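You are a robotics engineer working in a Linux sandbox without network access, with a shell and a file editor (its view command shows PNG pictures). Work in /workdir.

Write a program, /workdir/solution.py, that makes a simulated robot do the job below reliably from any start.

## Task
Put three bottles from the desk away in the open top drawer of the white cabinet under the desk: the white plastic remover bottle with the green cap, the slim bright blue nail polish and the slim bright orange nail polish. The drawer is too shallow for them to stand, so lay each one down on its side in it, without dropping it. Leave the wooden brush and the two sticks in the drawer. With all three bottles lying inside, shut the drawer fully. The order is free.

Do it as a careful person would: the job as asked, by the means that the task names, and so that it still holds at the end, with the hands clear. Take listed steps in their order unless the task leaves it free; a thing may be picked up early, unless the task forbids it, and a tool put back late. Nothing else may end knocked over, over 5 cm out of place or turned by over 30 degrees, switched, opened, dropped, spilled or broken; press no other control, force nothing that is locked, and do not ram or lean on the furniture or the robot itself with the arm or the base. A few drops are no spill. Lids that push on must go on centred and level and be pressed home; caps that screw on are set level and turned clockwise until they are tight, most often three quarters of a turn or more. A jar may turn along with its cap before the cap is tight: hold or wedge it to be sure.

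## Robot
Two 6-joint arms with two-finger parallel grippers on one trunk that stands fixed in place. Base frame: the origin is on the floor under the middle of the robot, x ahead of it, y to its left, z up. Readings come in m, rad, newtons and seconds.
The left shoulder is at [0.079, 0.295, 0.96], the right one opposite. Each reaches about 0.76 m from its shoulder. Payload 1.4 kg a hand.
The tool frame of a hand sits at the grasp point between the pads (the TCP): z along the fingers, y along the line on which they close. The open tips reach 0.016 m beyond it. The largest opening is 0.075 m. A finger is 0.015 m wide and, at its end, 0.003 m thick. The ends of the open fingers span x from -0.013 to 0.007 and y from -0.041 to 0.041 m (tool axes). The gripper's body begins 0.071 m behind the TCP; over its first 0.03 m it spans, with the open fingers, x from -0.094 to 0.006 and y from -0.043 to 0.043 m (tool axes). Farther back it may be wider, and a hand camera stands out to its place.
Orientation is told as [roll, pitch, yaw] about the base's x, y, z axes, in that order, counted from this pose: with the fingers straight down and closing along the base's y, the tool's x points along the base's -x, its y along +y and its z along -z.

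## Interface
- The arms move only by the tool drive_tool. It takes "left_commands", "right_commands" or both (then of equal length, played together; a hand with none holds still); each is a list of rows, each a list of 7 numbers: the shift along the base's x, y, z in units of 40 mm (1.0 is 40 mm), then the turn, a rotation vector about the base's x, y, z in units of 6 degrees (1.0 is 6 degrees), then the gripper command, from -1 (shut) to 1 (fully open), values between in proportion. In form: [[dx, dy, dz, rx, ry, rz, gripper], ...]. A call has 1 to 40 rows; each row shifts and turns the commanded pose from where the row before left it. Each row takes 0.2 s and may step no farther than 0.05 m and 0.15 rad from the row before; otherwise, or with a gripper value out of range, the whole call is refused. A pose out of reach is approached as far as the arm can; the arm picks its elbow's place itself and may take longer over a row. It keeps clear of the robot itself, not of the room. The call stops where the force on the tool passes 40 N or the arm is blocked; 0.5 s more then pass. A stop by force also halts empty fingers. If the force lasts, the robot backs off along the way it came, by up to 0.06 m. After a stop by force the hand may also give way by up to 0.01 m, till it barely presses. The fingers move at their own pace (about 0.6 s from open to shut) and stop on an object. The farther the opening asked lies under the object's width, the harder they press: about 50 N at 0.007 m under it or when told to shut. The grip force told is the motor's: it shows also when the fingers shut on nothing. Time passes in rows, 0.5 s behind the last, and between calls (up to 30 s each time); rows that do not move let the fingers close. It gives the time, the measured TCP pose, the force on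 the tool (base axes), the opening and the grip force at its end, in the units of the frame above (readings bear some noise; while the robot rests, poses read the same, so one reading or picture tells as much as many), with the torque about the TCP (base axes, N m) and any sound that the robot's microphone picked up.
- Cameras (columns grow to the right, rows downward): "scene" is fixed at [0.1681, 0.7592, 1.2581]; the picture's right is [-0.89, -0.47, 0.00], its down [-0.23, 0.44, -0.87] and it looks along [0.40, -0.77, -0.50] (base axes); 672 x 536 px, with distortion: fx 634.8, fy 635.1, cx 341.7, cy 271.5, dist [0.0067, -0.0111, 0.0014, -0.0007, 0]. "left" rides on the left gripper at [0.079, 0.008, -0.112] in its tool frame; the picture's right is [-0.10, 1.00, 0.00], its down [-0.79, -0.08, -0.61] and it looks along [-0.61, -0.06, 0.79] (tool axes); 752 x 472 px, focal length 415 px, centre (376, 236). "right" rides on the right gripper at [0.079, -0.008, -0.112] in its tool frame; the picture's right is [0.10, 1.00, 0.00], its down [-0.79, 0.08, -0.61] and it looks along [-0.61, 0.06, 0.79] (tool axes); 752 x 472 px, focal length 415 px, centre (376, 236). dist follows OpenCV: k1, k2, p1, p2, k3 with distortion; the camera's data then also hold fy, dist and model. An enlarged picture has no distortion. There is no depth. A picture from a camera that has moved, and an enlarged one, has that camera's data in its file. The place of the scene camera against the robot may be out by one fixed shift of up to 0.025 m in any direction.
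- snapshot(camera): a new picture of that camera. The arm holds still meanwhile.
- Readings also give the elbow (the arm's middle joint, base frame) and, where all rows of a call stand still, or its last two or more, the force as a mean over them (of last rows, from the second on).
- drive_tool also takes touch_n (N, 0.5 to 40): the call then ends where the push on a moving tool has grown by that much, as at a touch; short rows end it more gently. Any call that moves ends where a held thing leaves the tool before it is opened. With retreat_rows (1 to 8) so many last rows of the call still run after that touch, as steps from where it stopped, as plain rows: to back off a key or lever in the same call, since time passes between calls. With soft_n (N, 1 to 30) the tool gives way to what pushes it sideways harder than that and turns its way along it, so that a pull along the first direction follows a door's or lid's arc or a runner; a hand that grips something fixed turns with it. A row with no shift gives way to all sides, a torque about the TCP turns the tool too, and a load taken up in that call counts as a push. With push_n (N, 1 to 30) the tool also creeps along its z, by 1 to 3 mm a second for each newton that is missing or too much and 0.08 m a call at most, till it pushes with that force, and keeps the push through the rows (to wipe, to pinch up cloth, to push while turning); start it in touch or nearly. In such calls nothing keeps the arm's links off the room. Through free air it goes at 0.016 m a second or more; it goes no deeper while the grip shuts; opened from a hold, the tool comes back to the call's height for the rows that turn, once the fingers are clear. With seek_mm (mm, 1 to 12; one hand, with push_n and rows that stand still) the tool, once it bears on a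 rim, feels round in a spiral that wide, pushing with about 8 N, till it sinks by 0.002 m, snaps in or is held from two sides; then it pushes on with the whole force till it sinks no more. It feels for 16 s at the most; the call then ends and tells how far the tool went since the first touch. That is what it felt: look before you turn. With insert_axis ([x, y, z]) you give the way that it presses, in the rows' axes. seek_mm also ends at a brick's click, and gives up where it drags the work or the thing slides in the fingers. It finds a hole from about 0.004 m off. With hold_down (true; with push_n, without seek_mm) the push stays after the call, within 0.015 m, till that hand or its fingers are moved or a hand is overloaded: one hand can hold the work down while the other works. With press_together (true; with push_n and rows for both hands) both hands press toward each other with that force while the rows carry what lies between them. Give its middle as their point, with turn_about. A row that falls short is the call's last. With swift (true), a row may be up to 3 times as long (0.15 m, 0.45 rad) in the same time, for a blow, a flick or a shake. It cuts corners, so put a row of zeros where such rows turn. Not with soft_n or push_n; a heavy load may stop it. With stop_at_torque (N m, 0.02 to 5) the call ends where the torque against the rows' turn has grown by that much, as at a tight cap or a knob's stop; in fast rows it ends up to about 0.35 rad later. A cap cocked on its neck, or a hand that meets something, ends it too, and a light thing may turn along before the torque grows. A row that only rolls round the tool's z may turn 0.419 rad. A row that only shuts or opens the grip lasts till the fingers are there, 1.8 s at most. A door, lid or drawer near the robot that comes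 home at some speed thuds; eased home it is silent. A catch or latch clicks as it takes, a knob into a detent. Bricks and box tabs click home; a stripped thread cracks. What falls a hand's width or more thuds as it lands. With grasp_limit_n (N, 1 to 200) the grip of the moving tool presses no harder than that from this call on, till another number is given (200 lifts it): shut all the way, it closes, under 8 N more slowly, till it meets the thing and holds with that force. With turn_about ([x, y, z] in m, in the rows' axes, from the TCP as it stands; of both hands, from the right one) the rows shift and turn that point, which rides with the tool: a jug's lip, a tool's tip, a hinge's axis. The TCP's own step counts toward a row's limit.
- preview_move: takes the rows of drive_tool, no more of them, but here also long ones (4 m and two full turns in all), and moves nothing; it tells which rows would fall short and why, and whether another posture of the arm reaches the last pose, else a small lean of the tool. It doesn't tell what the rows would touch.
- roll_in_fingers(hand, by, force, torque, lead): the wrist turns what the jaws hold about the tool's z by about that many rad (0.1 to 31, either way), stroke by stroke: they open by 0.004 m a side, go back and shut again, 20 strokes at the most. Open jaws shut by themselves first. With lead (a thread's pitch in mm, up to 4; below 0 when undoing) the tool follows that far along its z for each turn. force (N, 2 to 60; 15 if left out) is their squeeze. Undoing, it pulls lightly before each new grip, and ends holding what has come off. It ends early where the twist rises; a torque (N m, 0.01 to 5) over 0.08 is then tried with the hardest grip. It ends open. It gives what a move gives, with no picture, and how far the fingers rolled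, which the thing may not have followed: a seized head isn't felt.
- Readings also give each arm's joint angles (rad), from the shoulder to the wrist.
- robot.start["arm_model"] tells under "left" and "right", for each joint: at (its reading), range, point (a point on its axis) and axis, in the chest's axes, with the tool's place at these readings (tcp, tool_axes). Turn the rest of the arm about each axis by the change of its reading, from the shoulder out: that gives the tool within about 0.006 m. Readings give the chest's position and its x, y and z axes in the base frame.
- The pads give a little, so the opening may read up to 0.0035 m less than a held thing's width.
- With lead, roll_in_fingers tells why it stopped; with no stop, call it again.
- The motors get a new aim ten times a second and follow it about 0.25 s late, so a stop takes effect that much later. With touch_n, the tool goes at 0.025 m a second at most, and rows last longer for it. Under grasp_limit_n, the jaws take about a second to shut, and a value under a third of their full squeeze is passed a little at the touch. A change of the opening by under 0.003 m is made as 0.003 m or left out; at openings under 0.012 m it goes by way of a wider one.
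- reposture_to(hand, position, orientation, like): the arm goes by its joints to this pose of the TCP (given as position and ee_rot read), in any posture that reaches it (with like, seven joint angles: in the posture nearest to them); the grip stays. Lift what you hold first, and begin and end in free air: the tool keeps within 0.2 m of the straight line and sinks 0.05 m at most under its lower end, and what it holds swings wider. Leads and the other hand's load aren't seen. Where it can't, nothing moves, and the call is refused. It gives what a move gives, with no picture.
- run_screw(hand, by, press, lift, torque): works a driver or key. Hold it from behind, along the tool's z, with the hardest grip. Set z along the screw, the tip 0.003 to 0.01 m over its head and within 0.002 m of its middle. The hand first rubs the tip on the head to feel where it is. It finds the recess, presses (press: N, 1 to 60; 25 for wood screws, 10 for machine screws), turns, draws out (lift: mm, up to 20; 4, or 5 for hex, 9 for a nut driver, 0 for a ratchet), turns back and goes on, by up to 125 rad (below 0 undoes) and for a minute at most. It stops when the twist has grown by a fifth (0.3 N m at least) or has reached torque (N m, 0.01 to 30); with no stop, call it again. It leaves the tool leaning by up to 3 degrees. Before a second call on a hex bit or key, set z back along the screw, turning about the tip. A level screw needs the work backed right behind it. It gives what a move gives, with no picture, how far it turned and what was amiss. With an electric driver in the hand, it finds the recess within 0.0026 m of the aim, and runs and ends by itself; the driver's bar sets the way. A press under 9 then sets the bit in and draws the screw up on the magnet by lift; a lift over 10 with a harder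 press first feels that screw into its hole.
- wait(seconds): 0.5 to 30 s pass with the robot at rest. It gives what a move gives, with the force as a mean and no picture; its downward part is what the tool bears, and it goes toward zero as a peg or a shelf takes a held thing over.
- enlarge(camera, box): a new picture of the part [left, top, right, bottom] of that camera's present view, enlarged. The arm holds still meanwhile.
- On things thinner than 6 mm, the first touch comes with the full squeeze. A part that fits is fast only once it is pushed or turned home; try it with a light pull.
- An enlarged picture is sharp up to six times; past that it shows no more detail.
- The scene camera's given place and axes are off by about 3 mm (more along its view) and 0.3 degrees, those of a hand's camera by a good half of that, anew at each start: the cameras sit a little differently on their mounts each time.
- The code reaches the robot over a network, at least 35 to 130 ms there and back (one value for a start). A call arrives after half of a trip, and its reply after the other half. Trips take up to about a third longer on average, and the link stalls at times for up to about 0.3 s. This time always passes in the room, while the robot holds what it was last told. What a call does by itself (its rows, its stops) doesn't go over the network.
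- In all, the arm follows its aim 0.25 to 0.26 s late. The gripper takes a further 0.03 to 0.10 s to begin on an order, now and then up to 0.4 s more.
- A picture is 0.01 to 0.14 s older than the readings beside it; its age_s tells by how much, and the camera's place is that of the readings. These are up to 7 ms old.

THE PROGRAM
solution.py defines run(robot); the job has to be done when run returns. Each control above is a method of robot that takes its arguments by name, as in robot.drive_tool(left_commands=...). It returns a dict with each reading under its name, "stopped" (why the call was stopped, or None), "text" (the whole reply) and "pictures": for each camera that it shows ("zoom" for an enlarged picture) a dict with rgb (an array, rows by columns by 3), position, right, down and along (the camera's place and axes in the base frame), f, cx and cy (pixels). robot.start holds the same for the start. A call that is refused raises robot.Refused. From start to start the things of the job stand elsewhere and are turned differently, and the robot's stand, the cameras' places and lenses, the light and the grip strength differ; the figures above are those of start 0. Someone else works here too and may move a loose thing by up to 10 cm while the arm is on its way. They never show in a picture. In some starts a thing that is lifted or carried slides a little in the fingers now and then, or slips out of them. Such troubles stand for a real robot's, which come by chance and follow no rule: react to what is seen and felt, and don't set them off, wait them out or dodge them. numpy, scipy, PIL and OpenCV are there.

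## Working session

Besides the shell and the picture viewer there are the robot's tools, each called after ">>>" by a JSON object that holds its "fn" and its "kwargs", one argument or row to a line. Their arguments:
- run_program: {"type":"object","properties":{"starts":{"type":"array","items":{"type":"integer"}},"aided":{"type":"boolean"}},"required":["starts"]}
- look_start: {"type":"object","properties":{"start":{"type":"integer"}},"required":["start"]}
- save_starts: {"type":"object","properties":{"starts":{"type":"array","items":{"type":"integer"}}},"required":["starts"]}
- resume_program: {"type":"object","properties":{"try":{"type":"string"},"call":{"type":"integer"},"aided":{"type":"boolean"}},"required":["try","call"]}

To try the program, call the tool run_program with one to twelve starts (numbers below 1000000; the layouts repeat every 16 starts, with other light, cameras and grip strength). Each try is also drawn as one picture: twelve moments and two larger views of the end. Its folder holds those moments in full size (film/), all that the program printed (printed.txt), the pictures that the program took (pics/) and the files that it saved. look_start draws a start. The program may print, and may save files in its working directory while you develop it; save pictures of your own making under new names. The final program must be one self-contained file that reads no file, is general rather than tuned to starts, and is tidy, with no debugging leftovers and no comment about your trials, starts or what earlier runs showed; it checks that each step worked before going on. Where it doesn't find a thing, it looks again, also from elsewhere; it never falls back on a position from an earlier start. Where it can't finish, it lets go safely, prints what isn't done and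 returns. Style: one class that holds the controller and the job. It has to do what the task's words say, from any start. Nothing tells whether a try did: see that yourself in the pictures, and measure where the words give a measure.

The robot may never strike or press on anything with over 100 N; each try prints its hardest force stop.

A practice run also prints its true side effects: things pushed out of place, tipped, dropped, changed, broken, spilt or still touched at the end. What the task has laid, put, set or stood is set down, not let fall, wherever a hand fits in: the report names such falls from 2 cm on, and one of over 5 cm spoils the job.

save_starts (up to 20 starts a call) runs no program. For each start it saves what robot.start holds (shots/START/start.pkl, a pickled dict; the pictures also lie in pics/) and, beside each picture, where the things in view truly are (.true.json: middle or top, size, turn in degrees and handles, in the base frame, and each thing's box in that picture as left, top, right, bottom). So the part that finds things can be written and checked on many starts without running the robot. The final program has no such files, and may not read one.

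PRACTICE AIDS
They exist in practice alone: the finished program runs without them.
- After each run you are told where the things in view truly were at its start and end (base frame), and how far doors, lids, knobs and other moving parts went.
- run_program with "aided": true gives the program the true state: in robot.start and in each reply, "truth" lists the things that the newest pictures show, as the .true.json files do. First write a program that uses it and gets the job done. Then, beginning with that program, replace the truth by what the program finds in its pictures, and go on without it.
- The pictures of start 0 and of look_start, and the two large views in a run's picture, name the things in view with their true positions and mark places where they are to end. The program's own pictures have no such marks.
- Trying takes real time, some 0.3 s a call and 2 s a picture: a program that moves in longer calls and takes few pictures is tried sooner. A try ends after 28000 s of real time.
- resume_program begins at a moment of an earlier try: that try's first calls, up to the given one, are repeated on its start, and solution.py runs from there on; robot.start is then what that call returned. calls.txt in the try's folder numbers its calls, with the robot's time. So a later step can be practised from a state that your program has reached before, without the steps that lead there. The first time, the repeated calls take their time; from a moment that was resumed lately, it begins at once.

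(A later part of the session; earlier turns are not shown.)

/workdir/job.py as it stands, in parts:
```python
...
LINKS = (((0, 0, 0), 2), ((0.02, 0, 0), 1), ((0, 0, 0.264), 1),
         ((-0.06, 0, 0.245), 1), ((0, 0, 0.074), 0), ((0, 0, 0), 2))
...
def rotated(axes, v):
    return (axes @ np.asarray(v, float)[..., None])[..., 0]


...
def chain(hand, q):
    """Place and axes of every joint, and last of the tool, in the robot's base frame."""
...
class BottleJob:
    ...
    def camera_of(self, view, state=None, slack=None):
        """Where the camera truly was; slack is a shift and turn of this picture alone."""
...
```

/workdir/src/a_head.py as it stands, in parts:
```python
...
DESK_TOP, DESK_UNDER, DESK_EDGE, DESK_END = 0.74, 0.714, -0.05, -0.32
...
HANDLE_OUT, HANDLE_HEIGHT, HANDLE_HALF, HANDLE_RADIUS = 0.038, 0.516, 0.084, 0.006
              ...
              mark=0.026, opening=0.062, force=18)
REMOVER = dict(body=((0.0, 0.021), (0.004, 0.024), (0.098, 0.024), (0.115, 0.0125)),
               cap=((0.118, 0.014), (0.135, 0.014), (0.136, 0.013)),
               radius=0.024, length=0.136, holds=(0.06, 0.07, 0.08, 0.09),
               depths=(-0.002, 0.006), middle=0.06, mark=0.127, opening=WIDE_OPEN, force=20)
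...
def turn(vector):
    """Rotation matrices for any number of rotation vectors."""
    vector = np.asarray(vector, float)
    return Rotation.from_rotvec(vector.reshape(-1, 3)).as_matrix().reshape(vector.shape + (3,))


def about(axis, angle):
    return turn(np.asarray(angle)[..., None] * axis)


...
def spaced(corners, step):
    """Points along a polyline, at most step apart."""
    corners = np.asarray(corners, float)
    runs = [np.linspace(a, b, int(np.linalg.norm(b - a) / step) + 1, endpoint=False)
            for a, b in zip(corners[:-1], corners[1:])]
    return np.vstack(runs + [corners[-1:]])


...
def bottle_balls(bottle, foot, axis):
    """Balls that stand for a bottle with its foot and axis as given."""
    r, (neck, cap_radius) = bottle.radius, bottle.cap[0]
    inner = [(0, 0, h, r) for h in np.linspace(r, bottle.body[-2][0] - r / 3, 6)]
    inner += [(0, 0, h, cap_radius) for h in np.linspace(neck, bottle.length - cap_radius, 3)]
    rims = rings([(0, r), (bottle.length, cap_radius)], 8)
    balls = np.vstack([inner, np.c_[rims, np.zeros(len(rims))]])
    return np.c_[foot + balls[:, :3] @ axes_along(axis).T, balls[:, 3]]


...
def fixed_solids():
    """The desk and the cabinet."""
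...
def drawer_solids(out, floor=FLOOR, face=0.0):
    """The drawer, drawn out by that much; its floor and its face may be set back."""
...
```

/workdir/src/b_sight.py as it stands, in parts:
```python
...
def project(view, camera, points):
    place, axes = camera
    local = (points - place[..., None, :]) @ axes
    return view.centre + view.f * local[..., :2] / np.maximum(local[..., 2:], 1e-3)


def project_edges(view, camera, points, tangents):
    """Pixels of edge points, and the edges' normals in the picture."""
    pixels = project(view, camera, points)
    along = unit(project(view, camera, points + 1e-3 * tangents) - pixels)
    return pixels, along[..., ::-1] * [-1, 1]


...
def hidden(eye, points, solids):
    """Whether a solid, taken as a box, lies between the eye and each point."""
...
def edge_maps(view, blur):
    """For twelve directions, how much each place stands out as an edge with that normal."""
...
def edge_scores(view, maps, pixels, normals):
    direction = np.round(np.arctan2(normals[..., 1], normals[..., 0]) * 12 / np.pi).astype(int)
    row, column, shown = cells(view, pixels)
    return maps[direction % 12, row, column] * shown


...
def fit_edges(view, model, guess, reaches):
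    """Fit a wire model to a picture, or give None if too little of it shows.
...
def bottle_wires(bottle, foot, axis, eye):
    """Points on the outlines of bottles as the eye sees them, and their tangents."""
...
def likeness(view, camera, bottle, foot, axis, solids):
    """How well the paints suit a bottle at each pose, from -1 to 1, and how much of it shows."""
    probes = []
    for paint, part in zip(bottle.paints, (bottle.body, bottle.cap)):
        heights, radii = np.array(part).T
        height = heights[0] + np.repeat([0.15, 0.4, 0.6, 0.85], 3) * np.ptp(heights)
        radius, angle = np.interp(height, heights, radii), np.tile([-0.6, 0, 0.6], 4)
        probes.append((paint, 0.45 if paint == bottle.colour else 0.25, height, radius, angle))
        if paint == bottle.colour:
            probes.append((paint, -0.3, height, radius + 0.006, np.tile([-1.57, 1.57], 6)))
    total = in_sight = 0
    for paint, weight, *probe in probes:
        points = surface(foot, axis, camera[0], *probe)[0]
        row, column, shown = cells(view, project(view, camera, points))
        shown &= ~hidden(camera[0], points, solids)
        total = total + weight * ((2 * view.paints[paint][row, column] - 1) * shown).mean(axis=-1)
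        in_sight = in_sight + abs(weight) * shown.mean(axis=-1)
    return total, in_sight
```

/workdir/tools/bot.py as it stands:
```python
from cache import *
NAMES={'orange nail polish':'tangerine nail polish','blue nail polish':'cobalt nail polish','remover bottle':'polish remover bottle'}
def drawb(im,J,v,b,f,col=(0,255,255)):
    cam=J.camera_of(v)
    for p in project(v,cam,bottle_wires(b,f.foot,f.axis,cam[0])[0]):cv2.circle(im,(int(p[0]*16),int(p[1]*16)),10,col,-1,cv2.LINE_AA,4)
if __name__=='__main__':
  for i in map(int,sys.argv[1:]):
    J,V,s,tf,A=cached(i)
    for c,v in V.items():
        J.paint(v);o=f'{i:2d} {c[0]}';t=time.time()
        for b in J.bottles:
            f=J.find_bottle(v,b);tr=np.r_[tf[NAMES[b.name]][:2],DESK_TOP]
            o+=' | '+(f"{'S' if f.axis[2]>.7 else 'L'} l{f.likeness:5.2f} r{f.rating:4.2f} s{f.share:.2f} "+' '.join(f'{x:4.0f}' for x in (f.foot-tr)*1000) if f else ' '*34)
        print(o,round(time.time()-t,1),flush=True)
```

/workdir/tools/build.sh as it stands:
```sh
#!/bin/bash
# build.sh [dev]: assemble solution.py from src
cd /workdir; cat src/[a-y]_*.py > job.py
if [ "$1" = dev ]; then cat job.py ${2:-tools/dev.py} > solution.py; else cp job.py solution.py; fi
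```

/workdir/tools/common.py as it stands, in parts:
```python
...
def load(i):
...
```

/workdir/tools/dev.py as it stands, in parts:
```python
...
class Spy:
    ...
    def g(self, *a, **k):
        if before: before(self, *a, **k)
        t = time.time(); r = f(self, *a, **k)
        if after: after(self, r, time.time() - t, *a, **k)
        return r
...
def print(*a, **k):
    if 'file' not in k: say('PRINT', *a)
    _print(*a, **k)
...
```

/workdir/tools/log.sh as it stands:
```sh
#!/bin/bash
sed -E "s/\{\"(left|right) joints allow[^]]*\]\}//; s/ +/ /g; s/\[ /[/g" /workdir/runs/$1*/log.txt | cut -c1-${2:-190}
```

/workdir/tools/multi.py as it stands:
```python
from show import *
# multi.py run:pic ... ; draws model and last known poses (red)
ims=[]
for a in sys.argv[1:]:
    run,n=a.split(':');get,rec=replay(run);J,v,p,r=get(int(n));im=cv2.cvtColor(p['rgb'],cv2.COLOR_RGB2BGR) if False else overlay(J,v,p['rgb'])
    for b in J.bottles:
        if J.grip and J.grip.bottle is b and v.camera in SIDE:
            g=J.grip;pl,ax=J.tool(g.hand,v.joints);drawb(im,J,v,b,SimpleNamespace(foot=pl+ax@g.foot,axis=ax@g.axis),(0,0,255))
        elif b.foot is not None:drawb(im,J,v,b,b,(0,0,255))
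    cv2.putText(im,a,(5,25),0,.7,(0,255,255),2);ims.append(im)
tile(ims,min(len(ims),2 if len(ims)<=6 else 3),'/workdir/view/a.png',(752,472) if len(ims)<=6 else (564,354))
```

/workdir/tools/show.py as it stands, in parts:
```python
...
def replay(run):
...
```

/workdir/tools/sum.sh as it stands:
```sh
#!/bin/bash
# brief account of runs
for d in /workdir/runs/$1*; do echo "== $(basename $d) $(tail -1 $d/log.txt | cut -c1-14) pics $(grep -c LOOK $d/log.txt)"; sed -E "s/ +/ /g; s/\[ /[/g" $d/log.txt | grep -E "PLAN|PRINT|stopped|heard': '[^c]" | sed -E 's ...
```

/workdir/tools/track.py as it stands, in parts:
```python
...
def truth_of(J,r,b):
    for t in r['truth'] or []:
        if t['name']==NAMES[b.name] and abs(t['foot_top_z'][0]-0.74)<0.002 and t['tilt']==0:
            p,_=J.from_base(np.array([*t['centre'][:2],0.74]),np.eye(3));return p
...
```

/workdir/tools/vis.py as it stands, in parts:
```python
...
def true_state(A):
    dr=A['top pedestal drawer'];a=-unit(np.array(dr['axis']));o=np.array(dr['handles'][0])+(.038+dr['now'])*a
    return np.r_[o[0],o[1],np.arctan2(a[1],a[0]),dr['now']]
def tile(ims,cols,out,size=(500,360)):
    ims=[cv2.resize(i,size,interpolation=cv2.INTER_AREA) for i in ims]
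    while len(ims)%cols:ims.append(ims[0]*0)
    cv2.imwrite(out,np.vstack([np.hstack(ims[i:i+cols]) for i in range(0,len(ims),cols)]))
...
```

View /workdir/view/a.png

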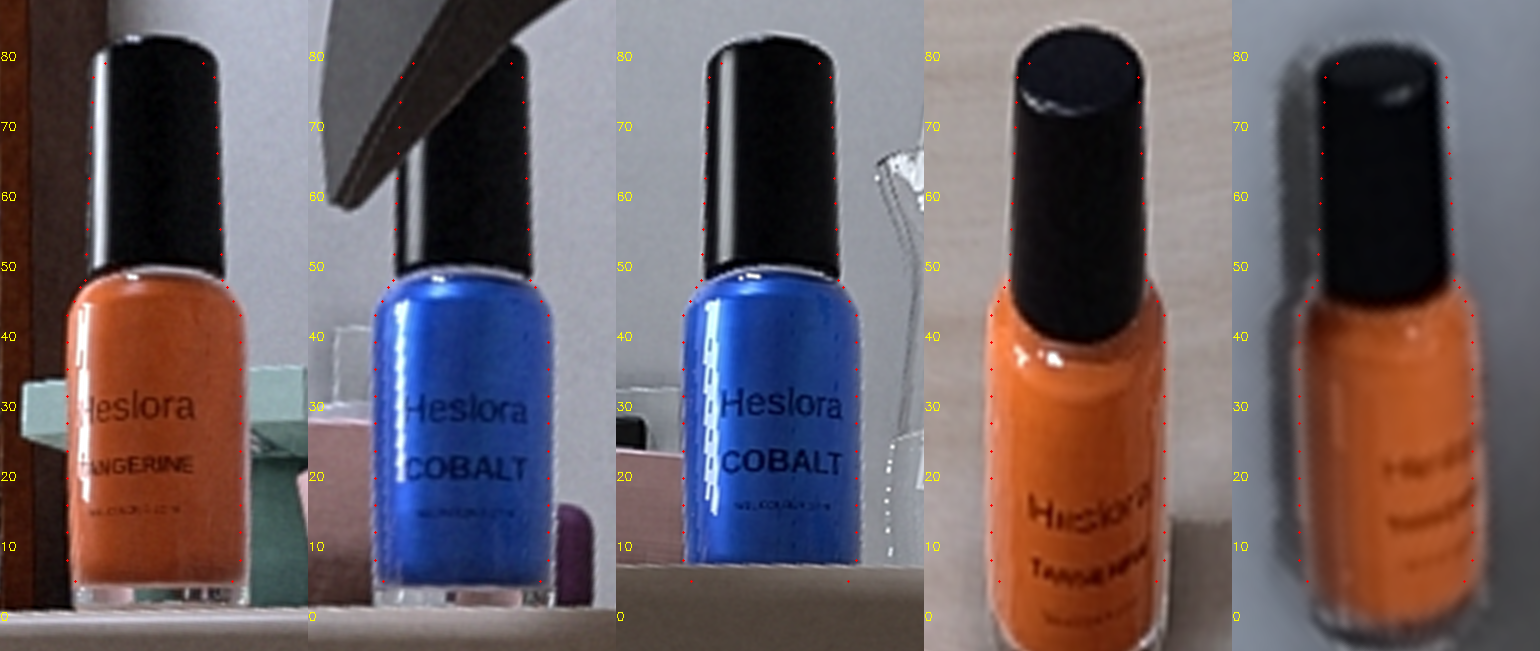

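```bash
cd /workdir; export OMP_NUM_THREADS=1 OPENBLAS_NUM_THREADS=1; python3 - <<'E'
def sub(f,a,b,n=1):
    s=open(f).read(); assert s.count(a)>=1,(f,a); open(f,'w').write(s.replace(a,b))
sub('src/a_head.py','''REMOVER = dict(body=((0.0, 0.021), (0.004, 0.024), (0.098, 0.024), (0.115, 0.0125)),
               cap=((0.118, 0.014), (0.135, 0.014), (0.136, 0.013)),
               radius=0.024, length=0.136, holds=(0.06, 0.07, 0.08, 0.09),''','''REMOVER = dict(body=((0.0, 0.021), (0.004, 0.024), (0.089, 0.024), (0.093, 0.0226),
                     (0.111, 0.0118), (0.116, 0.011)),
               cap=((0.118, 0.0137), (0.135, 0.0137), (0.136, 0.013)),
               radius=0.024, length=0.136, holds=(0.06, 0.07, 0.078, 0.085),''')
sub('src/a_head.py','bottle.body[-2][0] - r / 3','bottle.body[2][0]')
sub('src/b_sight.py','''        height = heights[0] + np.repeat([0.15, 0.4, 0.6, 0.85], 3) * np.ptp(heights)
        radius, angle = np.interp(height, heights, radii), np.tile([-0.6, 0, 0.6], 4)
''','''        height = heights[0] + np.linspace(0.12, 0.88, 16) * np.ptp(heights)
        radius, angle = np.interp(height, heights, radii), 0.7 * np.sin(2.4 * np.arange(16))
''')
sub('src/b_sight.py','np.tile([-1.57, 1.57], 6)','np.tile([-1.57, 1.57], 8)')
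E
tools/build.sh dev; sed -n 1,40p tools/cache.py | head -30; cat > tools/campose.py <<'E'
from show import *
# camera poses from pictures alone, with the true furniture and bottle places
out=[]
for run in sys.argv[1:]:
    get,rec=replay(run);T={};F=None
    for r in rec:
        for t in r['truth'] or []:
            if t['name']=='top pedestal drawer' and F is None:
                ax=-np.array(t['axis']);h=np.array(t['handles'][0])+ax*(t['now']+HANDLE_OUT);F=np.r_[h[:2],np.arctan2(ax[1],ax[0])]
    for r in rec:
        for t in r['truth'] or []:
            if t['name']=='top pedestal drawer':now=t['now']
            if t['name'] in NAMES.values():T[t['name']]=t
        if r['cam']=='scene':continue
        J,v,p,r=get(r['n']);place,axes=J.camera_of(v);pts,tan,mov=J.wires;pts=pts-now*mov
        extra=spaced([(DESK_EDGE,-.3,DESK_TOP),(DESK_EDGE,.4,DESK_TOP)],.003);pts=np.vstack([pts,extra]);tan=np.vstack([tan,0*extra+Y])
        solids=fixed_solids()+drawer_solids(now);near=[]
        for b in J.bottles:
            t=T.get(NAMES[b.name])
            if t and abs(t['foot_top_z'][0]-.74)<.002 and t['tilt']==0 and not (J.grip and J.grip.bottle is b) and b.foot is not None and b.foot[2]>.7:
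                foot=np.r_[(about(Z,-F[2])@np.r_[np.array(t['centre'][:2])-F[:2],0])[:2],.74]
                w=bottle_wires(b,foot,Z,place);near.append((b,foot));pts=np.vstack([pts,w[0]]);tan=np.vstack([tan,w[1]])
        def model(u):
            return (place+.007*u[...,:3],turn(.025*u[...,3:])@axes),np.broadcast_to(pts,u.shape[:-1]+pts.shape),tan,solids
        maps=edge_maps(v,3);px=project(v,(place,axes),pts);sh=np.flatnonzero(~hidden(place,pts,solids)&(np.abs(px-v.centre)<450).all(1));g=J.random.normal(size=(2000,6));g[0]=0
        if len(sh)<20:continue
        for w in (.4,.2,.1,.05,0):
            cam=model(g)[0];sc=edge_scores(v,maps,*project_edges(v,cam,pts[sh],tan[sh])).sum(1)
            for b,foot in near:sc=sc+8*likeness(v,cam,b,foot+0*g[:,:3],Z+0*g[:,:3],[])[0]
            best=g[np.argsort(-sc)[:12]];g=np.vstack([best,*(best+w*J.random.normal(size=(40,12,6)))])
        f=max(filter(None,[fit_edges(v,model,u,(8,5,3,2,2)) for u in best[::4]]),key=lambda f:f.merit,default=None)
        if not f:continue
        c=model(f.unknowns)[0];S=np.diag([.007]*3+[.025]*3)
        out.append(dict(run=run,n=r['n'],hand=v.camera,q=v.joints,F=F,place=c[0],axes=c[1],cov=S@f.spread@S,hits=f.hits,share=f.share,load=J.grip and J.grip.bottle.name,mount=J.mounts[v.camera],u=f.unknowns))
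pickle.dump(out,open('/tmp/cam_%s.pkl'%sys.argv[1],'wb'))
E
cd tools; time (python3 campose.py 011_start4 011_start5 011_start6 011_start7 012_start18 012_start19 012_start24 &  python3 campose.py 012_start25 012_start26 012_start27 012_start28 012_start29 012_start30 012_start31; wait)
```

```text
from vis import *
import os
def cached(i):
    s,T,A=load(i);J=BottleJob(SimpleNamespace(start=s));V={c:J.view_of(c,s['pictures'][c]) for c in('scene','left','right')}
    f=f'/workdir/view/state{i}.pkl'
    if not os.path.exists(f):
        J.find_furniture(V);pickle.dump((J.state,J.spread),open(f,'wb'))
    J.state,J.spread=pickle.load(open(f,'rb'))
    ts=true_state(A);back=about(Z,-ts[2])
    tf={n:back@(np.array(t['centre'])-[ts[0],ts[1],0]) for n,t in A.items() if 'centre' in t}
    return J,V,s,tf,A
if __name__=='__main__':
    for i in map(int,sys.argv[1:]):cached(i)
real	1m56.529s
user	3m40.461s
sys	0m6.499s
```

```bash
cd /workdir/tools; export OMP_NUM_THREADS=1 OPENBLAS_NUM_THREADS=1; cat > armfit.py <<'E'
import pickle,glob,sys
sys.path.insert(0,'/workdir')
from job import *
from scipy.optimize import least_squares
np.set_printoptions(precision=2,suppress=True,linewidth=200)
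D=sum((pickle.load(open(f,'rb')) for f in glob.glob('/tmp/cam_*.pkl')),[])
D=[d for d in D if d['hits']>35 and d['share']>.5]
G={}
for d in D:G.setdefault((d['run'],d['hand']),[]).append(d)
def torques(hand,q):
    fr=chain(hand,q);ms=[(1,(0,0,.13),1.0),(2,(-.05,0,.13),.8),(3,(-.03,0,.04),.35),(6,(-.04,0,-.12),.75)]
    t=np.zeros(q.shape)
    for j in range(6):
        ax=fr[j][1][...,LINKS[j][1]]
        for k,o,m in ms:
            if k>=j:t[...,j]+=(np.cross(fr[k][0]+rotated(fr[k][1],o)-fr[j][0],-9.8*m*Z)*ax).sum(-1)
    return t
def resid(x,ds,mode):
    hand=ds[0]['hand'];q=np.array([d['q'] for d in ds]);F=ds[0]['F'];t=torques(hand,q);e=x[:6]*.04
    if 'c' in mode:e=e+t*x[12:18]*np.array([0,.003,.004,.02,.02,.03])
    if 'b' in mode:e=e+np.tanh(t/np.array([1,.5,.5,.1,.1,.05]))*x[18:24]*.01
    p,R=chain(hand,q+e)[-1];p=p+rotated(R,x[6:9]*.004+ds[0]['mount'][0]);R=R@turn(x[9:12]*.004)@ds[0]['mount'][1]
    b=about(Z,-F[2]);p=(p-[*F[:2],0])@b.T;R=b@R;out=[];raw=[]
    for d,pp,RR in zip(ds,p,R):
        r=np.r_[d['place']-pp,Rotation.from_matrix(d['axes']@RR.T).as_rotvec()];raw.append(r)
        out.append(np.linalg.solve(np.linalg.cholesky(d['cov']+np.diag([.001]*3+[.003]*3)**2),r))
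    return np.r_[np.ravel(out),x],np.array(raw)
for mode in ('','c','b','cb'):
    tot=0;n=0;X_=[]
    for k,ds in G.items():
        if len(ds)<8:continue
        s=least_squares(lambda x:resid(x,ds,mode)[0],np.zeros(24),loss='soft_l1');tot+=s.cost;n+=len(ds);X_.append(s.x)
        if mode==sys.argv[1]:print(k[0][-7:],k[1][0],len(ds),round(s.cost/len(ds),1),'c',s.x[13:18],'b',s.x[19:24])
    print('mode',mode,n,round(tot/n,2),'mean',np.mean(X_,0)[12:])
E
python3 armfit.py cb
```

```text
mode  260 3.84 mean [0. 0. 0. 0. 0. 0. 0. 0. 0. 0. 0. 0.]
mode c 260 3.36 mean [ 0.    0.32  0.1   0.58  0.53 -0.03  0.    0.    0.    0.    0.    0.  ]
mode b 260 3.55 mean [ 0.   -0.   -0.    0.   -0.   -0.   -0.   -0.    0.36  1.6   1.15 -0.15]
start25 l 12 3.3 c [ 0.26 -0.07  0.45  0.06  0.05] b [ 0.05 -0.25  1.08  0.59  0.33]
start26 r 15 3.8 c [-0.11  0.14  0.38  0.07  0.02] b [-0.18  0.65  0.5   0.25  0.16]
start27 l 17 3.1 c [ 0.06  0.1   0.49 -0.11  0.01] b [ 0.07 -0.29  0.9   0.06  0.04]
start28 l 19 4.8 c [-0.58  0.19  1.5   0.09  0.04] b [ 0.16  0.03 -0.25  0.43  0.3 ]
start29 l 38 3.0 c [-0.36  0.98  0.6   0.05 -0.01] b [-0.13 -0.03 -0.02  0.25 -0.08]
start30 r 15 2.2 c [ 0.34  0.09  0.35  0.06 -0.02] b [-0.08  0.28  0.48  0.84 -0.13]
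start31 l 17 2.7 c [ 0.38 -1.08  0.24 -0.02 -0.02] b [-0.17  1.04 -0.05 -0.26 -0.12]
_start4 l 15 4.3 c [ 0.65  0.49  0.4   0.02 -0.07] b [ 0.05 -0.12  0.66  0.84 -0.5 ]
_start4 r 11 4.8 c [ 0.03  1.81  0.34  0.18 -0.08] b [ 0.01 -0.17  0.09  1.7  -0.64]
_start5 r 15 3.6 c [ 0.47 -0.24  0.43  0.25 -0.05] b [-0.11  0.07 -0.65  1.3  -0.31]
_start6 r 15 2.4 c [ 0.53 -0.08  0.59  0.04 -0.06] b [-0.11 -0.32  0.54  0.53 -0.44]
_start7 l 15 4.6 c [ 0.6  -0.02  0.71  0.03  0.  ] b [-0.08 -0.17  0.65  0.56  0.  ]
start18 r 16 3.5 c [ 0.02  0.25  0.7  -0.04 -0.06] b [-0.16  0.45  0.33 -0.34 -0.39]
start19 l 17 2.1 c [ 1.04 -0.35 -0.06  0.09 -0.05] b [-0.18  0.09  1.29  1.4  -0.37]
start24 l 23 2.2 c [ 1.12 -0.56  0.51  0.21 -0.03] b [ 0.03 -0.14  0.26  6.02 -0.21]
mode cb 260 3.28 mean [-0.    0.3   0.11  0.51  0.07 -0.02 -0.   -0.05  0.07  0.39  0.95 -0.16]
```

```bash
cd /workdir/tools; export OMP_NUM_THREADS=1 OPENBLAS_NUM_THREADS=1; sed -i '/^for mode in/,$d' armfit.py; cat > armfit2.py <<'E'
from armfit import *
def pitch(d):return chain(d['hand'],d['q'])[-1][1][2,2]
for name,c,b in (('none',[0]*6,[0]*6),('c',[0,.32,.1,.6,.5,0],[0]*6),('c2',[0,.5,.3,.8,.5,0],[0]*6),('cb',[0,.3,.11,.5,.1,0],[0,0,.07,.4,.9,0]),('w',[0,0,0,1,0,0],[0]*6)):
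    R=[]
    for k,ds in G.items():
        top=[d for d in ds if pitch(d)<-.75 and not d['load']];near=[d for d in ds if pitch(d)>-.5 and not d['load'] and d['place'][2]>.65 and np.sqrt(np.diag(d['cov'])[:3]).max()<.0045]
        if len(top)<3 or not near:continue
        full=lambda x:np.r_[x,c,b]
        s=least_squares(lambda x:resid(full(x),top,'cb')[0],np.zeros(12),loss='soft_l1')
        r=resid(full(s.x),near,'cb')[1]
        for d,e in zip(near,r):
            p,A=chain(d['hand'],d['q'])[-1];A=about(Z,-d['F'][2])@A;tip=e[:3]+np.cross(e[3:],-A@d['mount'][0])
            R.append(np.r_[e[:3]*1000,np.degrees(e[3:]),tip*1000])
    R=np.array(R);print(name,len(R),'cam xyz, rot deg, tcp xyz\n  mean',R.mean(0),'\n  rms ',np.sqrt((R**2).mean(0)),'\n  max ',np.abs(R).max(0))
E
python3 armfit2.py
```

```text
none 106 cam xyz, rot deg, tcp xyz
  mean [-1.5  -1.72 -1.06 -0.16  0.17 -0.14 -1.49 -1.92 -1.56] 
  rms  [3.76 5.19 5.33 0.86 0.6  0.69 3.65 5.6  5.03] 
  max  [ 9.96 12.94 13.2   1.97  2.96  1.41  9.21 11.46 11.94]
c 106 cam xyz, rot deg, tcp xyz
  mean [-0.41 -1.51 -0.6  -0.11 -0.4  -0.09 -0.88 -1.64  0.23] 
  rms  [3.45 5.03 4.86 0.72 0.73 0.68 3.38 5.56 4.28] 
  max  [ 8.61 12.3  13.74  1.57  3.53  1.35  8.46 11.74 13.35]
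c2 106 cam xyz, rot deg, tcp xyz
  mean [ 0.25 -1.37 -0.49 -0.08 -0.6  -0.04 -0.39 -1.42  0.81] 
  rms  [3.43 5.   4.62 0.68 0.88 0.7  3.26 5.6  4.08] 
  max  [ 8.37 11.73 13.53  1.46  3.76  1.36  8.42 11.85 13.35]
cb 106 cam xyz, rot deg, tcp xyz
  mean [-0.88 -1.65 -0.5  -0.12 -0.36 -0.11 -1.33 -1.82  0.28] 
  rms  [3.42 5.13 4.92 0.73 0.68 0.69 3.4  5.66 4.41] 
  max  [ 9.42 12.43 13.85  1.56  3.47  1.35  9.48 11.45 13.74]
w 106 cam xyz, rot deg, tcp xyz
  mean [-0.1  -1.63 -0.59 -0.13 -0.66 -0.13 -0.8  -1.82  0.84] 
  rms  [3.52 4.96 5.05 0.69 0.9  0.68 3.46 5.5  4.53] 
  max  [ 8.47 12.8  14.53  1.67  3.75  1.49  8.64 11.99 14.61]
```

```bash
cd /workdir; for d in runs/011* runs/012*; do tools/log.sh $(basename $d) 200 | grep -B1 -A1 "grip was" | grep -v "grip was\|^--" | sed -E 's/ LOOK ([lr])[a-z]+ pic([0-9]+) \([0-9.]+s\)/\1\2/; s/ out [0-9.]+ tool moved//; s/ grip L//; s/\[[^]]*\] \[[^]]*\] now//' | paste - - | sed "s/^/${d##*start} /"; done | cut -c1-150
```

```text
4 r8 merit 113 hits 116 share 0.57 prior 2.8 [-3.9 7.6 1.9]	 l0.30/0.74 r1.09 s0.60  [31.3 0.6 5.4] [-99. 0. -16.]
4 l14 merit 0 hits 65 share 0.52 prior 2.5 [0. 0. 0.]	 l-0.10/0.79 r0.20 s0.35  [87.2 -0. 21.6] [-98. -0. -18.]
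4 r30 merit 89 hits 90 share 0.60 prior 1.1 [-0.3 1.3 0.9]	 l0.47/0.78 r1.27 s0.60  [20.8 0.5 16.2] [-91. -0. -41.]
5 r5 merit 0 hits 34 share 0.64 prior 1.5 [0. 0. 0.]	 l0.46/0.66 r1.16 s0.62  [25. 1.8 14.8] [-94. 0. -34.]
5 r10 merit 47 hits 48 share 0.59 prior 1.1 [6.4 -0.3 2.5]	 l0.08/0.25 r0.49 s0.53  [55.6 0. 17.2] [-94. -0. -35.]
5 r15 merit 0 hits 49 share 0.50 prior 0.4 [0. 0. 0.]	 l0.34/0.66 r1.15 s0.68  [25.6 1. 13.3] [-96. 1. -29.]
6 r5 merit 46 hits 47 share 0.78 prior 0.4 [2.2 1. 0. ]	 l0.49/0.66 r1.30 s0.68  [26.6 2.1 12.6] [-96. 1. -28.]
6 r10 merit 68 hits 68 share 0.66 prior 0.2 [-0.5 0. 0.2]	 l0.51/0.69 r1.10 s0.62  [27.4 2.1 13.2] [-95. 1. -32.]
6 r15 merit 81 hits 82 share 0.62 prior 1.4 [-2. 1.1 -1. ]	 l-0.11/0.81 r0.47 s0.58  [89.6 0. 21. ] [-99. 0. -17.]
7 l5 merit 0 hits 66 share 0.54 prior 0.7 [0. 0. 0.]	 l0.47/0.69 r1.15 s0.65  [32. 1.9 8.4] [-97. 1. -24.]
7 l10 merit 92 hits 93 share 0.58 prior 1.5 [2.9 5.1 0.7]	 l0.32/0.78 r1.08 s0.59  [23.2 0.8 17.7] [-93. 1. -36.]
7 l15 merit 54 hits 57 share 0.56 prior 3.8 [8.9 -2. 2.6]	 l0.18/0.33 r0.60 s0.67  [75.5 0. 18.7] [-96. -0. -26.]
18 r5 merit 0 hits 53 share 0.51 prior 0.8 [0. 0. 0.]	 l0.29/0.35 r0.79 s0.53  [60.2 -0. 6.5] [-99. -0. -17.]
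18 r10 merit 51 hits 52 share 0.72 prior 0.7 [0.6 2.8 0.8]	 l0.62/0.66 r1.38 s0.75  [30.3 1.9 6.2] [-98. 0. -18.]
18 r15 merit 77 hits 78 share 0.62 prior 0.6 [-1.3 -1.8 0.2]	 l0.41/0.62 r1.06 s0.65  [25.5 1.5 10. ] [-98. 0. -22.]
18 r16 merit 82 hits 83 share 0.60 prior 0.9 [0.2 2.3 0.4]	 l0.21/0.62 r0.89 s0.62  [25.5 1.5 10. ] [-98. 0. -22.]
19 r8 merit 46 hits 46 share 0.77 prior 0.3 [2.3 -0.1 0.2]	 l0.50/0.74 r1.18 s0.50  [25.9 0.7 9.9] [-98. -0. -19.]
19 l14 merit 0 hits 59 share 0.51 prior 0.2 [0. 0. 0.]	 l0.62/0.78 r1.00 s0.49  [25.3 0.7 8.8] [-95. 1. -31.]
19 l26 merit 44 hits 48 share 0.60 prior 4.0 [-12. 4.2 -4.2]	 l0.22/0.25 r0.51 s0.51  [54.5 0. 24.6] [-90. -0. -43.]
24 r6 merit 0 hits 28 share 0.50 prior 1.5 [0. 0. 0.]	 l0.62/0.69 r1.38 s0.65  [33. 2.1 7.1] [-98. -1. -18.]
24 r11 merit 0 hits 57 share 0.52 prior 2.7 [0. 0. 0.]	 l0.56/0.66 r1.27 s0.54  [28.3 1.7 11.5] [-96. 0. -28.]
25 r6 merit 54 hits 54 share 0.64 prior 0.4 [-0.7 -0.4 0.6]	 l0.66/0.82 r1.49 s0.72  [33.2 -1.5 6.9] [-100. -1. -9.]
25 l12 merit 74 hits 74 share 0.61 prior 0.2 [0.3 1.3 -0.2]	 l0.42/0.69 r1.18 s0.69  [34.3 2.4 4. ] [-98. 1. -18.]
25 l17 merit 66 hits 67 share 0.60 prior 0.7 [-3.6 -0.1 -1.1]	 l0.67/0.79 r1.44 s0.68  [82.5 1.1 37.1] [-97. 0. -24.]
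26 r5 merit 76 hits 77 share 0.65 prior 1.1 [2.8 0.3 1.1]	 l0.17/0.62 r0.87 s0.70  [27.5 -0. 8. ] [-98. 0. -18.]
26 r10 merit 81 hits 82 share 0.64 prior 1.1 [0.5 3.5 0.4]	 l0.48/0.74 r1.31 s0.72  [21.9 0.6 17.2] [-87. -0. -49.]
26 r15 merit 47 hits 47 share 0.63 prior 0.4 [0. -0.3 0.8]	 l0.27/0.86 r0.67 s0.51  [85.4 -0. 28.9] [-97. -0. -26.]
27 l5 merit 88 hits 88 share 0.61 prior 0.8 [-1.7 2.5 -0.5]	 l0.44/0.78 r1.12 s0.71  [22.5 -0.1 14.6] [-91. -0. -41.]
27 l10 merit 78 hits 80 share 0.57 prior 1.8 [-0.1 2.6 0.1]	 l0.66/0.93 r1.01 s0.37  [40.2 0.2 14.8] [-97. 1. -24.]
27 l18 merit 55 hits 55 share 0.65 prior 0.6 [-1.9 0.6 -0.2]	 l0.20/0.36 r0.79 s0.70  [73.5 -0. 25.4] [-94. 0. -34.]
28 l8 merit 78 hits 80 share 0.61 prior 2.6 [8.8 -4.2 2. ]	 l0.46/0.78 r1.15 s0.53  [30.3 0.2 9.6] [-97. 1. -24.]
28 l13 merit 0 hits 53 share 0.50 prior 0.2 [0. 0. 0.]	 l0.43/0.78 r1.18 s0.58  [24.7 -0.1 13.6] [-95. 1. -31.]
28 l21 merit 56 hits 56 share 0.59 prior 0.4 [-1.5 -1.1 -0.4]	 l0.28/0.36 r0.85 s0.70  [74.4 0. 25.7] [-94. -0. -35.]
29 l7 merit 0 hits 56 share 0.54 prior 0.3 [0. 0. 0.]	 l0.65/0.74 r1.33 s0.63  [29. -0.2 6.3] [-99. 0. -10.]
29 l14 merit 73 hits 73 share 0.58 prior 0.7 [3.1 -4.8 0.9]	 l0.16/0.21 r0.44 s0.58  [72. 0. 26.9] [-91. 0. -41.]
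29 l49 merit 52 hits 52 share 0.59 prior 0.5 [-1.2 -0.4 1. ]	 l0.52/0.73 r1.23 s0.77  [20.3 -0.7 11.3] [-95. 0. -32.]
30 r5 merit 74 hits 75 share 0.57 prior 1.0 [-1.9 3.1 -0.7]	 l0.29/0.40 r0.76 s0.38  [60.3 -0. 7.8] [-99. -0. -17.]
30 r10 merit 52 hits 52 share 0.73 prior 0.5 [1.4 -0.4 -0.1]	 l0.52/0.78 r1.19 s0.52  [27.2 -0.2 13.2] [-97. 0. -24.]
30 r15 merit 63 hits 64 share 0.59 prior 1.6 [3.1 -1.3 0.4]	 l0.36/0.78 r0.92 s0.53  [21.6 0.3 11.4] [-97. 0. -25.]
31 r6 merit 145 hits 148 share 0.63 prior 2.8 [1.8 3.4 2.6]	 l0.22/0.60 r0.85 s0.70  [24.2 -0. 10.2] [-96. -0. -27.]
31 l12 merit 0 hits 64 share 0.52 prior 1.1 [0. 0. 0.]	 l0.26/0.30 r0.57 s0.50  [78.5 -0. 18.1] [-97. -0. -25.]
31 l26 merit 0 hits 77 share 0.50 prior 2.5 [0. 0. 0.]	 l0.55/0.65 r1.20 s0.48  [24.6 -1. 4.4] [-100. -0. -4.]
31 l27 merit 0 hits 58 share 0.52 prior 0.9 [0. 0. 0.]	 l0.60/0.62 r1.45 s0.71  [27.6 -1.7 5.8] [-100. -0. -10.]
```

```bash
cd /workdir/tools; export OMP_NUM_THREADS=1 OPENBLAS_NUM_THREADS=1; python3 multi.py 011_start4:14 011_start7:5 012_start19:26 012_start26:10 012_start27:10 012_start31:26
```

```text
(no output)
```

View /workdir/view/a.png

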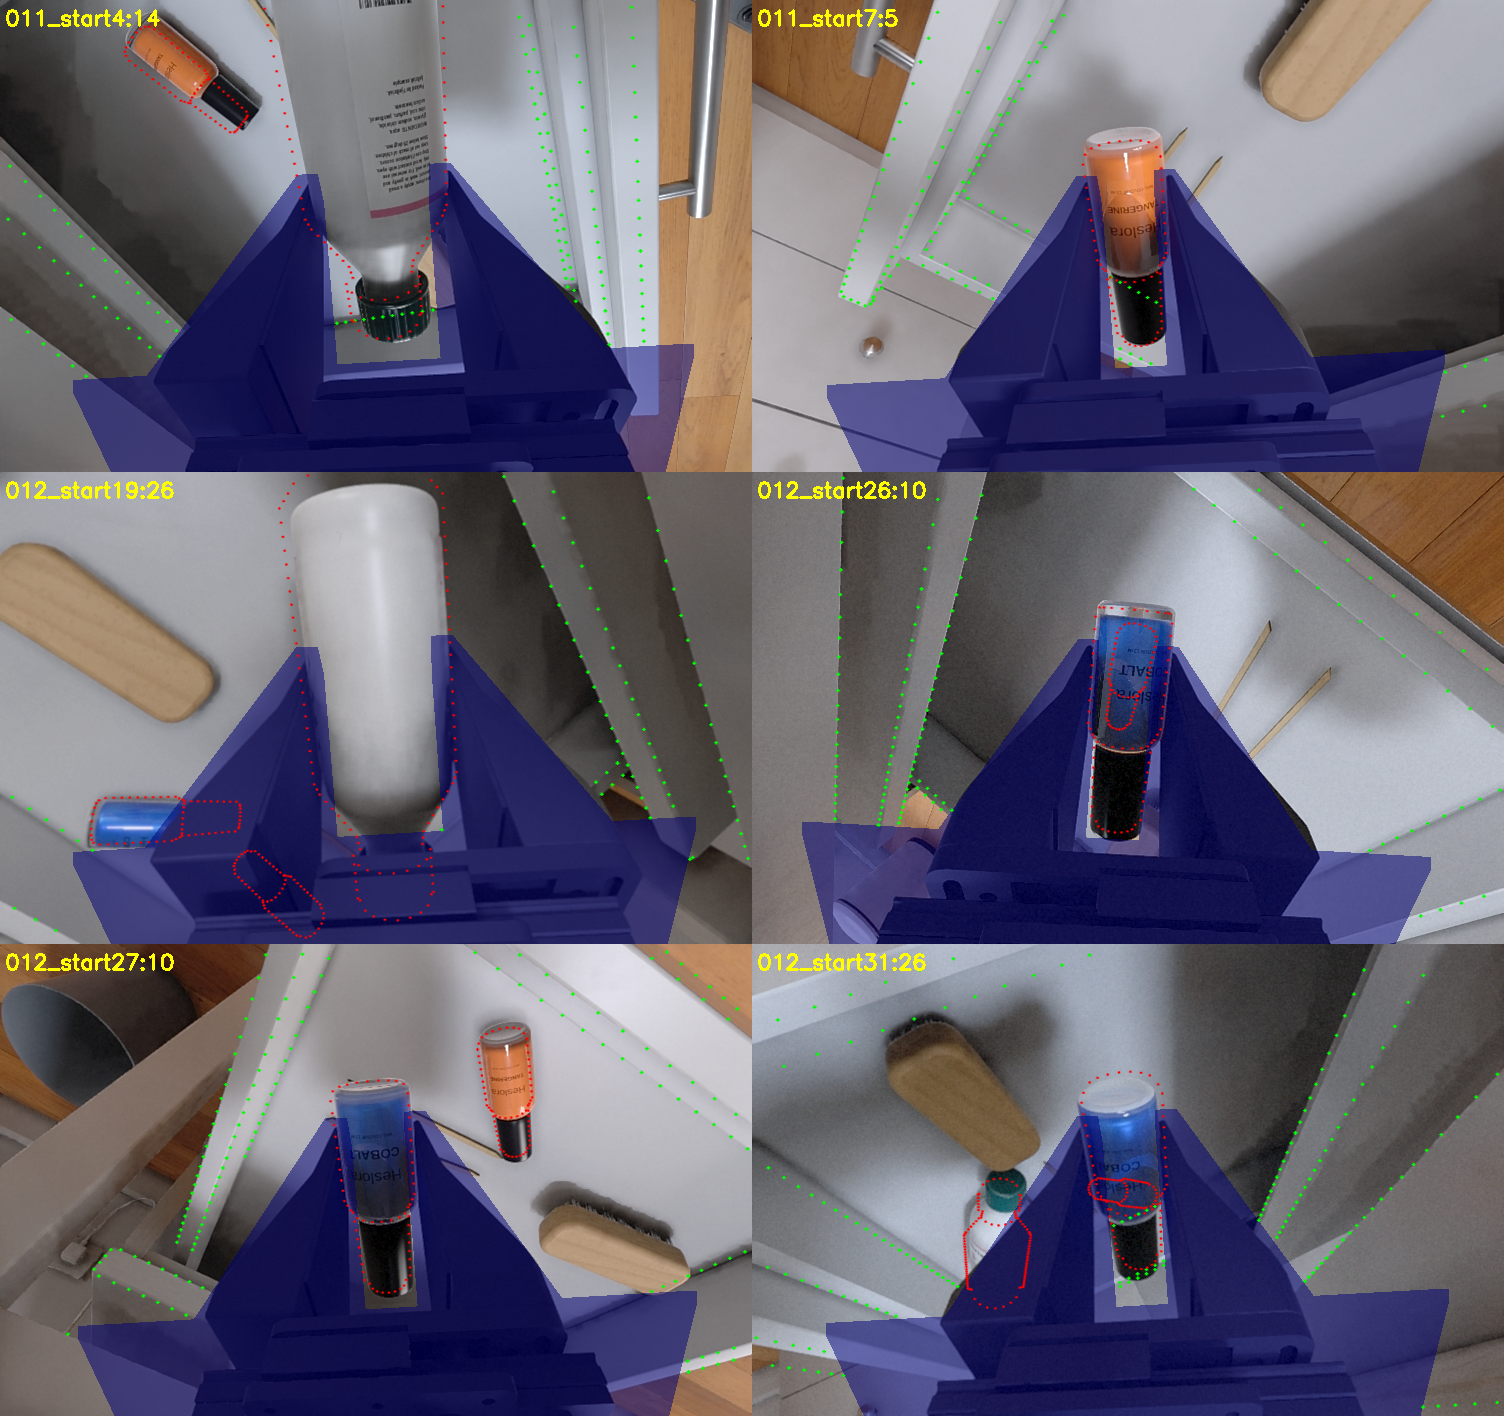

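```bash
cd /workdir; cat > tools/moved.py <<'E'
import pickle,glob,sys,numpy as np
for d in sorted(sum((glob.glob(f'/workdir/runs/{a}*') for a in sys.argv[1:]),[])):
    try:rec=pickle.load(open(d+'/rec.pkl','rb'))
    except Exception:continue
    last={};msgs=[]
    for r in rec:
        now={}
        for t in r['truth'] or []:
            if 'centre' in t and 'cap' not in t['name'] and t['name']!='lid' and 'drawer' not in t['name']:now.setdefault(t['name'],[]).append(np.array(t['centre']))
        if r['state'][3]<.2:break
        for n,ps in now.items():
            for p in ps:
                old=last.setdefault(n,[])
                if old:
                    k=int(np.argmin([np.linalg.norm(p-o) for o in old]));dd=np.linalg.norm(p-old[k])
                    held=r['grip'] and r['grip'][0][:3]==dict(tan='ora',cob='blu',pol='rem').get(n[:3])
                    if dd>.006 and (len(old)>=len(ps) and abs(p[2]-old[k][2])<.05) and not held:msgs.append(f"pic{r['n']} {n} {np.round((p-old[k])*1000)}")
            if len(ps)>=len(last[n]):last[n]=ps
    print(d.split('/')[-1],'; '.join(msgs[:8]))
E
python3 tools/moved.py 010 011 012 | cut -c1-400; tools/sum.sh 012_start29 | grep -v "no longer"; tools/log.sh 012_start29 150 | grep -A24 "SET_DOWN" | tail -26 | grep -v "LOOK\|contents"
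```

```text
010_start0 
010_start4 
010_start5 
010_start6 
011_start4 
011_start5 
011_start6 
011_start7 
012_start18 
012_start19 
012_start24 
012_start25 
012_start26 pic11 tangerine nail polish [11.  5.  0.]
012_start27 pic6 orangewood stick [7. 1. 0.]
012_start28 
012_start29 pic8 nail brush [6. 0. 0.]; pic8 orangewood stick [6. 0. 0.]; pic8 orangewood stick [6. 0. 0.]; pic15 orangewood stick [28.  1.  3.]
012_start30 
012_start31 
== 012_start29 END real 817 s pics 53
PLAN (4s) orange left cost 2.21 slant 90 foot [30. -0. 3.] op 0.062 gm 23 | bed [-79.4 98.9] hd -95 tilt 15 lean 29 m 18 fall 9
PLAN (8s) remover left cost 2.03 slant 65 foot [64.3 -0. 27.8] op 0.075 gm 25 | bed [-196.6 -58.7] hd 77 tilt 15 lean -12 m 19 fall 15
PLAN (1s) blue left cost 4.99 slant 80 foot [29. 0. 8.2] op 0.062 gm 17 | bed [-221.4 46. ] hd -85 tilt 19 lean -3 m 9 fall 8
PLAN (1s) blue left cost 5.72 slant 80 foot [29. 0. 8.2] op 0.062 gm 16 | bed [-223.6 44.6] hd -89 tilt 19 lean -3 m 9 fall 9
PLAN (2s) blue left cost 5.12 slant 75 foot [28.2 -0. 10.7] op 0.062 gm 17 | bed [-220.5 60.9] hd -85 tilt 17 lean -1 m 9 fall 8
PRINT Trying again: the place is out of reach.
PLAN (1s) blue left cost 5.38 slant 85 foot [29.6 0. 5.6] op 0.062 gm 14 | bed [-223.7 42.6] hd -92 tilt 17 lean -4 m 9 fall 8
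PLAN (1s) blue left cost 4.92 slant 80 foot [29. -0. 8.2] op 0.062 gm 17 | bed [-223.7 43. ] hd -83 tilt 18 lean -8 m 10 fall 8
PLAN (1s) blue left cost 5.69 slant 75 foot [28.2 0. 10.7] op 0.062 gm 15 | bed [-220.2 62.8] hd -82 tilt 16 lean -1 m 8 fall 7
PRINT Trying again: the blue has been moved.
PLAN (1s) blue left cost 4.81 slant 80 foot [29. -0. 8.2] op 0.062 gm 17 | bed [-221.6 41.5] hd -82 tilt 19 lean -5 m 10 fall 9
PLAN (1s) blue left cost 5.34 slant 80 foot [29. 0. 8.2] op 0.062 gm 15 | bed [-222.3 43. ] hd -93 tilt 20 lean -2 m 10 fall 9
PRINT Trying again: the place is out of reach.
PLAN (1s) blue left cost 5.25 slant 75 foot [28.2 0. 10.7] op 0.062 gm 15 | bed [-222. 54.8] hd -85 tilt 19 lean -3 m 9 fall 8
PRINT Trying again: the place is out of reach.
PLAN (1s) blue left cost 5.50 slant 75 foot [28.2 -0. 10.7] op 0.062 gm 16 | bed [-224.4 39. ] hd 86 tilt 17 lean 7 m 10 fall 7
 #176 t466 l n4 d [4. -1.1 -2.8] at [-14.6 167.9 565.8] F [-3.6, -0.5, 1.6] op 0.0 g0.1 {'stopped': 'stopped in row 3 (left hand): the force on the to
--
SET_DOWN real 694s
 slide to [-222.6 18.7 553.6]
 #147 t404 l n10 d [-2.4 -11.7 -61.2] at [-221.4 18. 554.3] F [-7.0, 3.1, 4.6] op 25.1 g14.6 
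 slide to [-224.7 19.1 527.6]
 #148 t406 l n6 d [-3.6 2.4 -26.7] at [-225.3 18.4 527.7] F [-5.8, 2.8, 3.8] op 25.1 g14.9 
 #149 t408 l n4 d [-0.9 3.5 -5.7] at [-225.9 20.2 521.6] F [-3.6, 1.5, 1.8] op 25.1 g14.3 
 #150 t409 l n4 d [-0.2 -1.6 -6. ] at [-225.1 18.9 515.6] F [-4.0, 2.5, 3.9] op 25.1 g15.1 
 #151 t410 l n4 d [3.6 -0.5 -6.2] at [-221.4 18. 512.9] F [-5.7, 2.5, 6.3] op 25.1 g13.9 
 #152 t412 l n4 d [-4.9 1.3 -6. ] at [-221.6 17.3 512.8] F [-5.3, 2.4, 8.2] op 25.1 g14.8 
 #153 t413 l n4 d [0.9 -0.6 -6.2] at [-221.7 16.9 512.3] F [-4.5, 1.7, 10.4] op 25.1 g15.0 
 #154 t414 l n1 d [4. -0.7 12.1] at [-221.3 17.7 512.9] F [4.0, -1.7, 1.0] op 25.1 g14.5 
 #155 t415 l n2 d [0. 0. 0.] at [-221.5 17.7 512.7] F [3.5, -1.1, 1.9] op 25.1 g6.1 {'grasp_limit_n': 3} 
 #156 t416 l n2 d [0. 0. 0.] at [-226.7 17.9 513.9] F [0.1, 1.1, 4.4] op 37.6 g0.1 
 slide to [-221.7 17. 613.8]
 #157 t419 l n13 d [6.6 -1.4 108.5] at [-220.1 19. 608.4] F [8.5, -2.7, -5.8] op 38.0 g0.0 
SURVEY real 729s
 route left (0.8s) to [-292.1 41. 832. ] q [-30. 36. 93. 47. -4. -16.] clear [38. 41. 61. 99. 123. 136. 131. 133. 134.]
 #158 t425 l n22 d [-69.2 6.3 225.4] at [-292.4 40.8 833.3] F [6.0, -1.7, -1.3] op 74.9 g0.1 
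 oran OK L l0.98/1.00 r2.18 s0.71 [-65.9 141.3 501.6] [1 -100 0]
 blue unconf L l0.10/1.00 r0.27 s0.29 [-222.7 -11.5 501.4] [6 95 31]
 remo unconf L l-0.33/1.00 r-0.20 s0.40 [-206.9 -123. 513.2] [28 96 0]
 oran OK L l1.00/1.00 r2.18 s0.76 [-66.3 138.4 502.6] [4 -100 -1]
 blue OK L l0.83/0.83 r1.79 s0.62 [-232.2 15.1 502.5] [2 100 -1]
```

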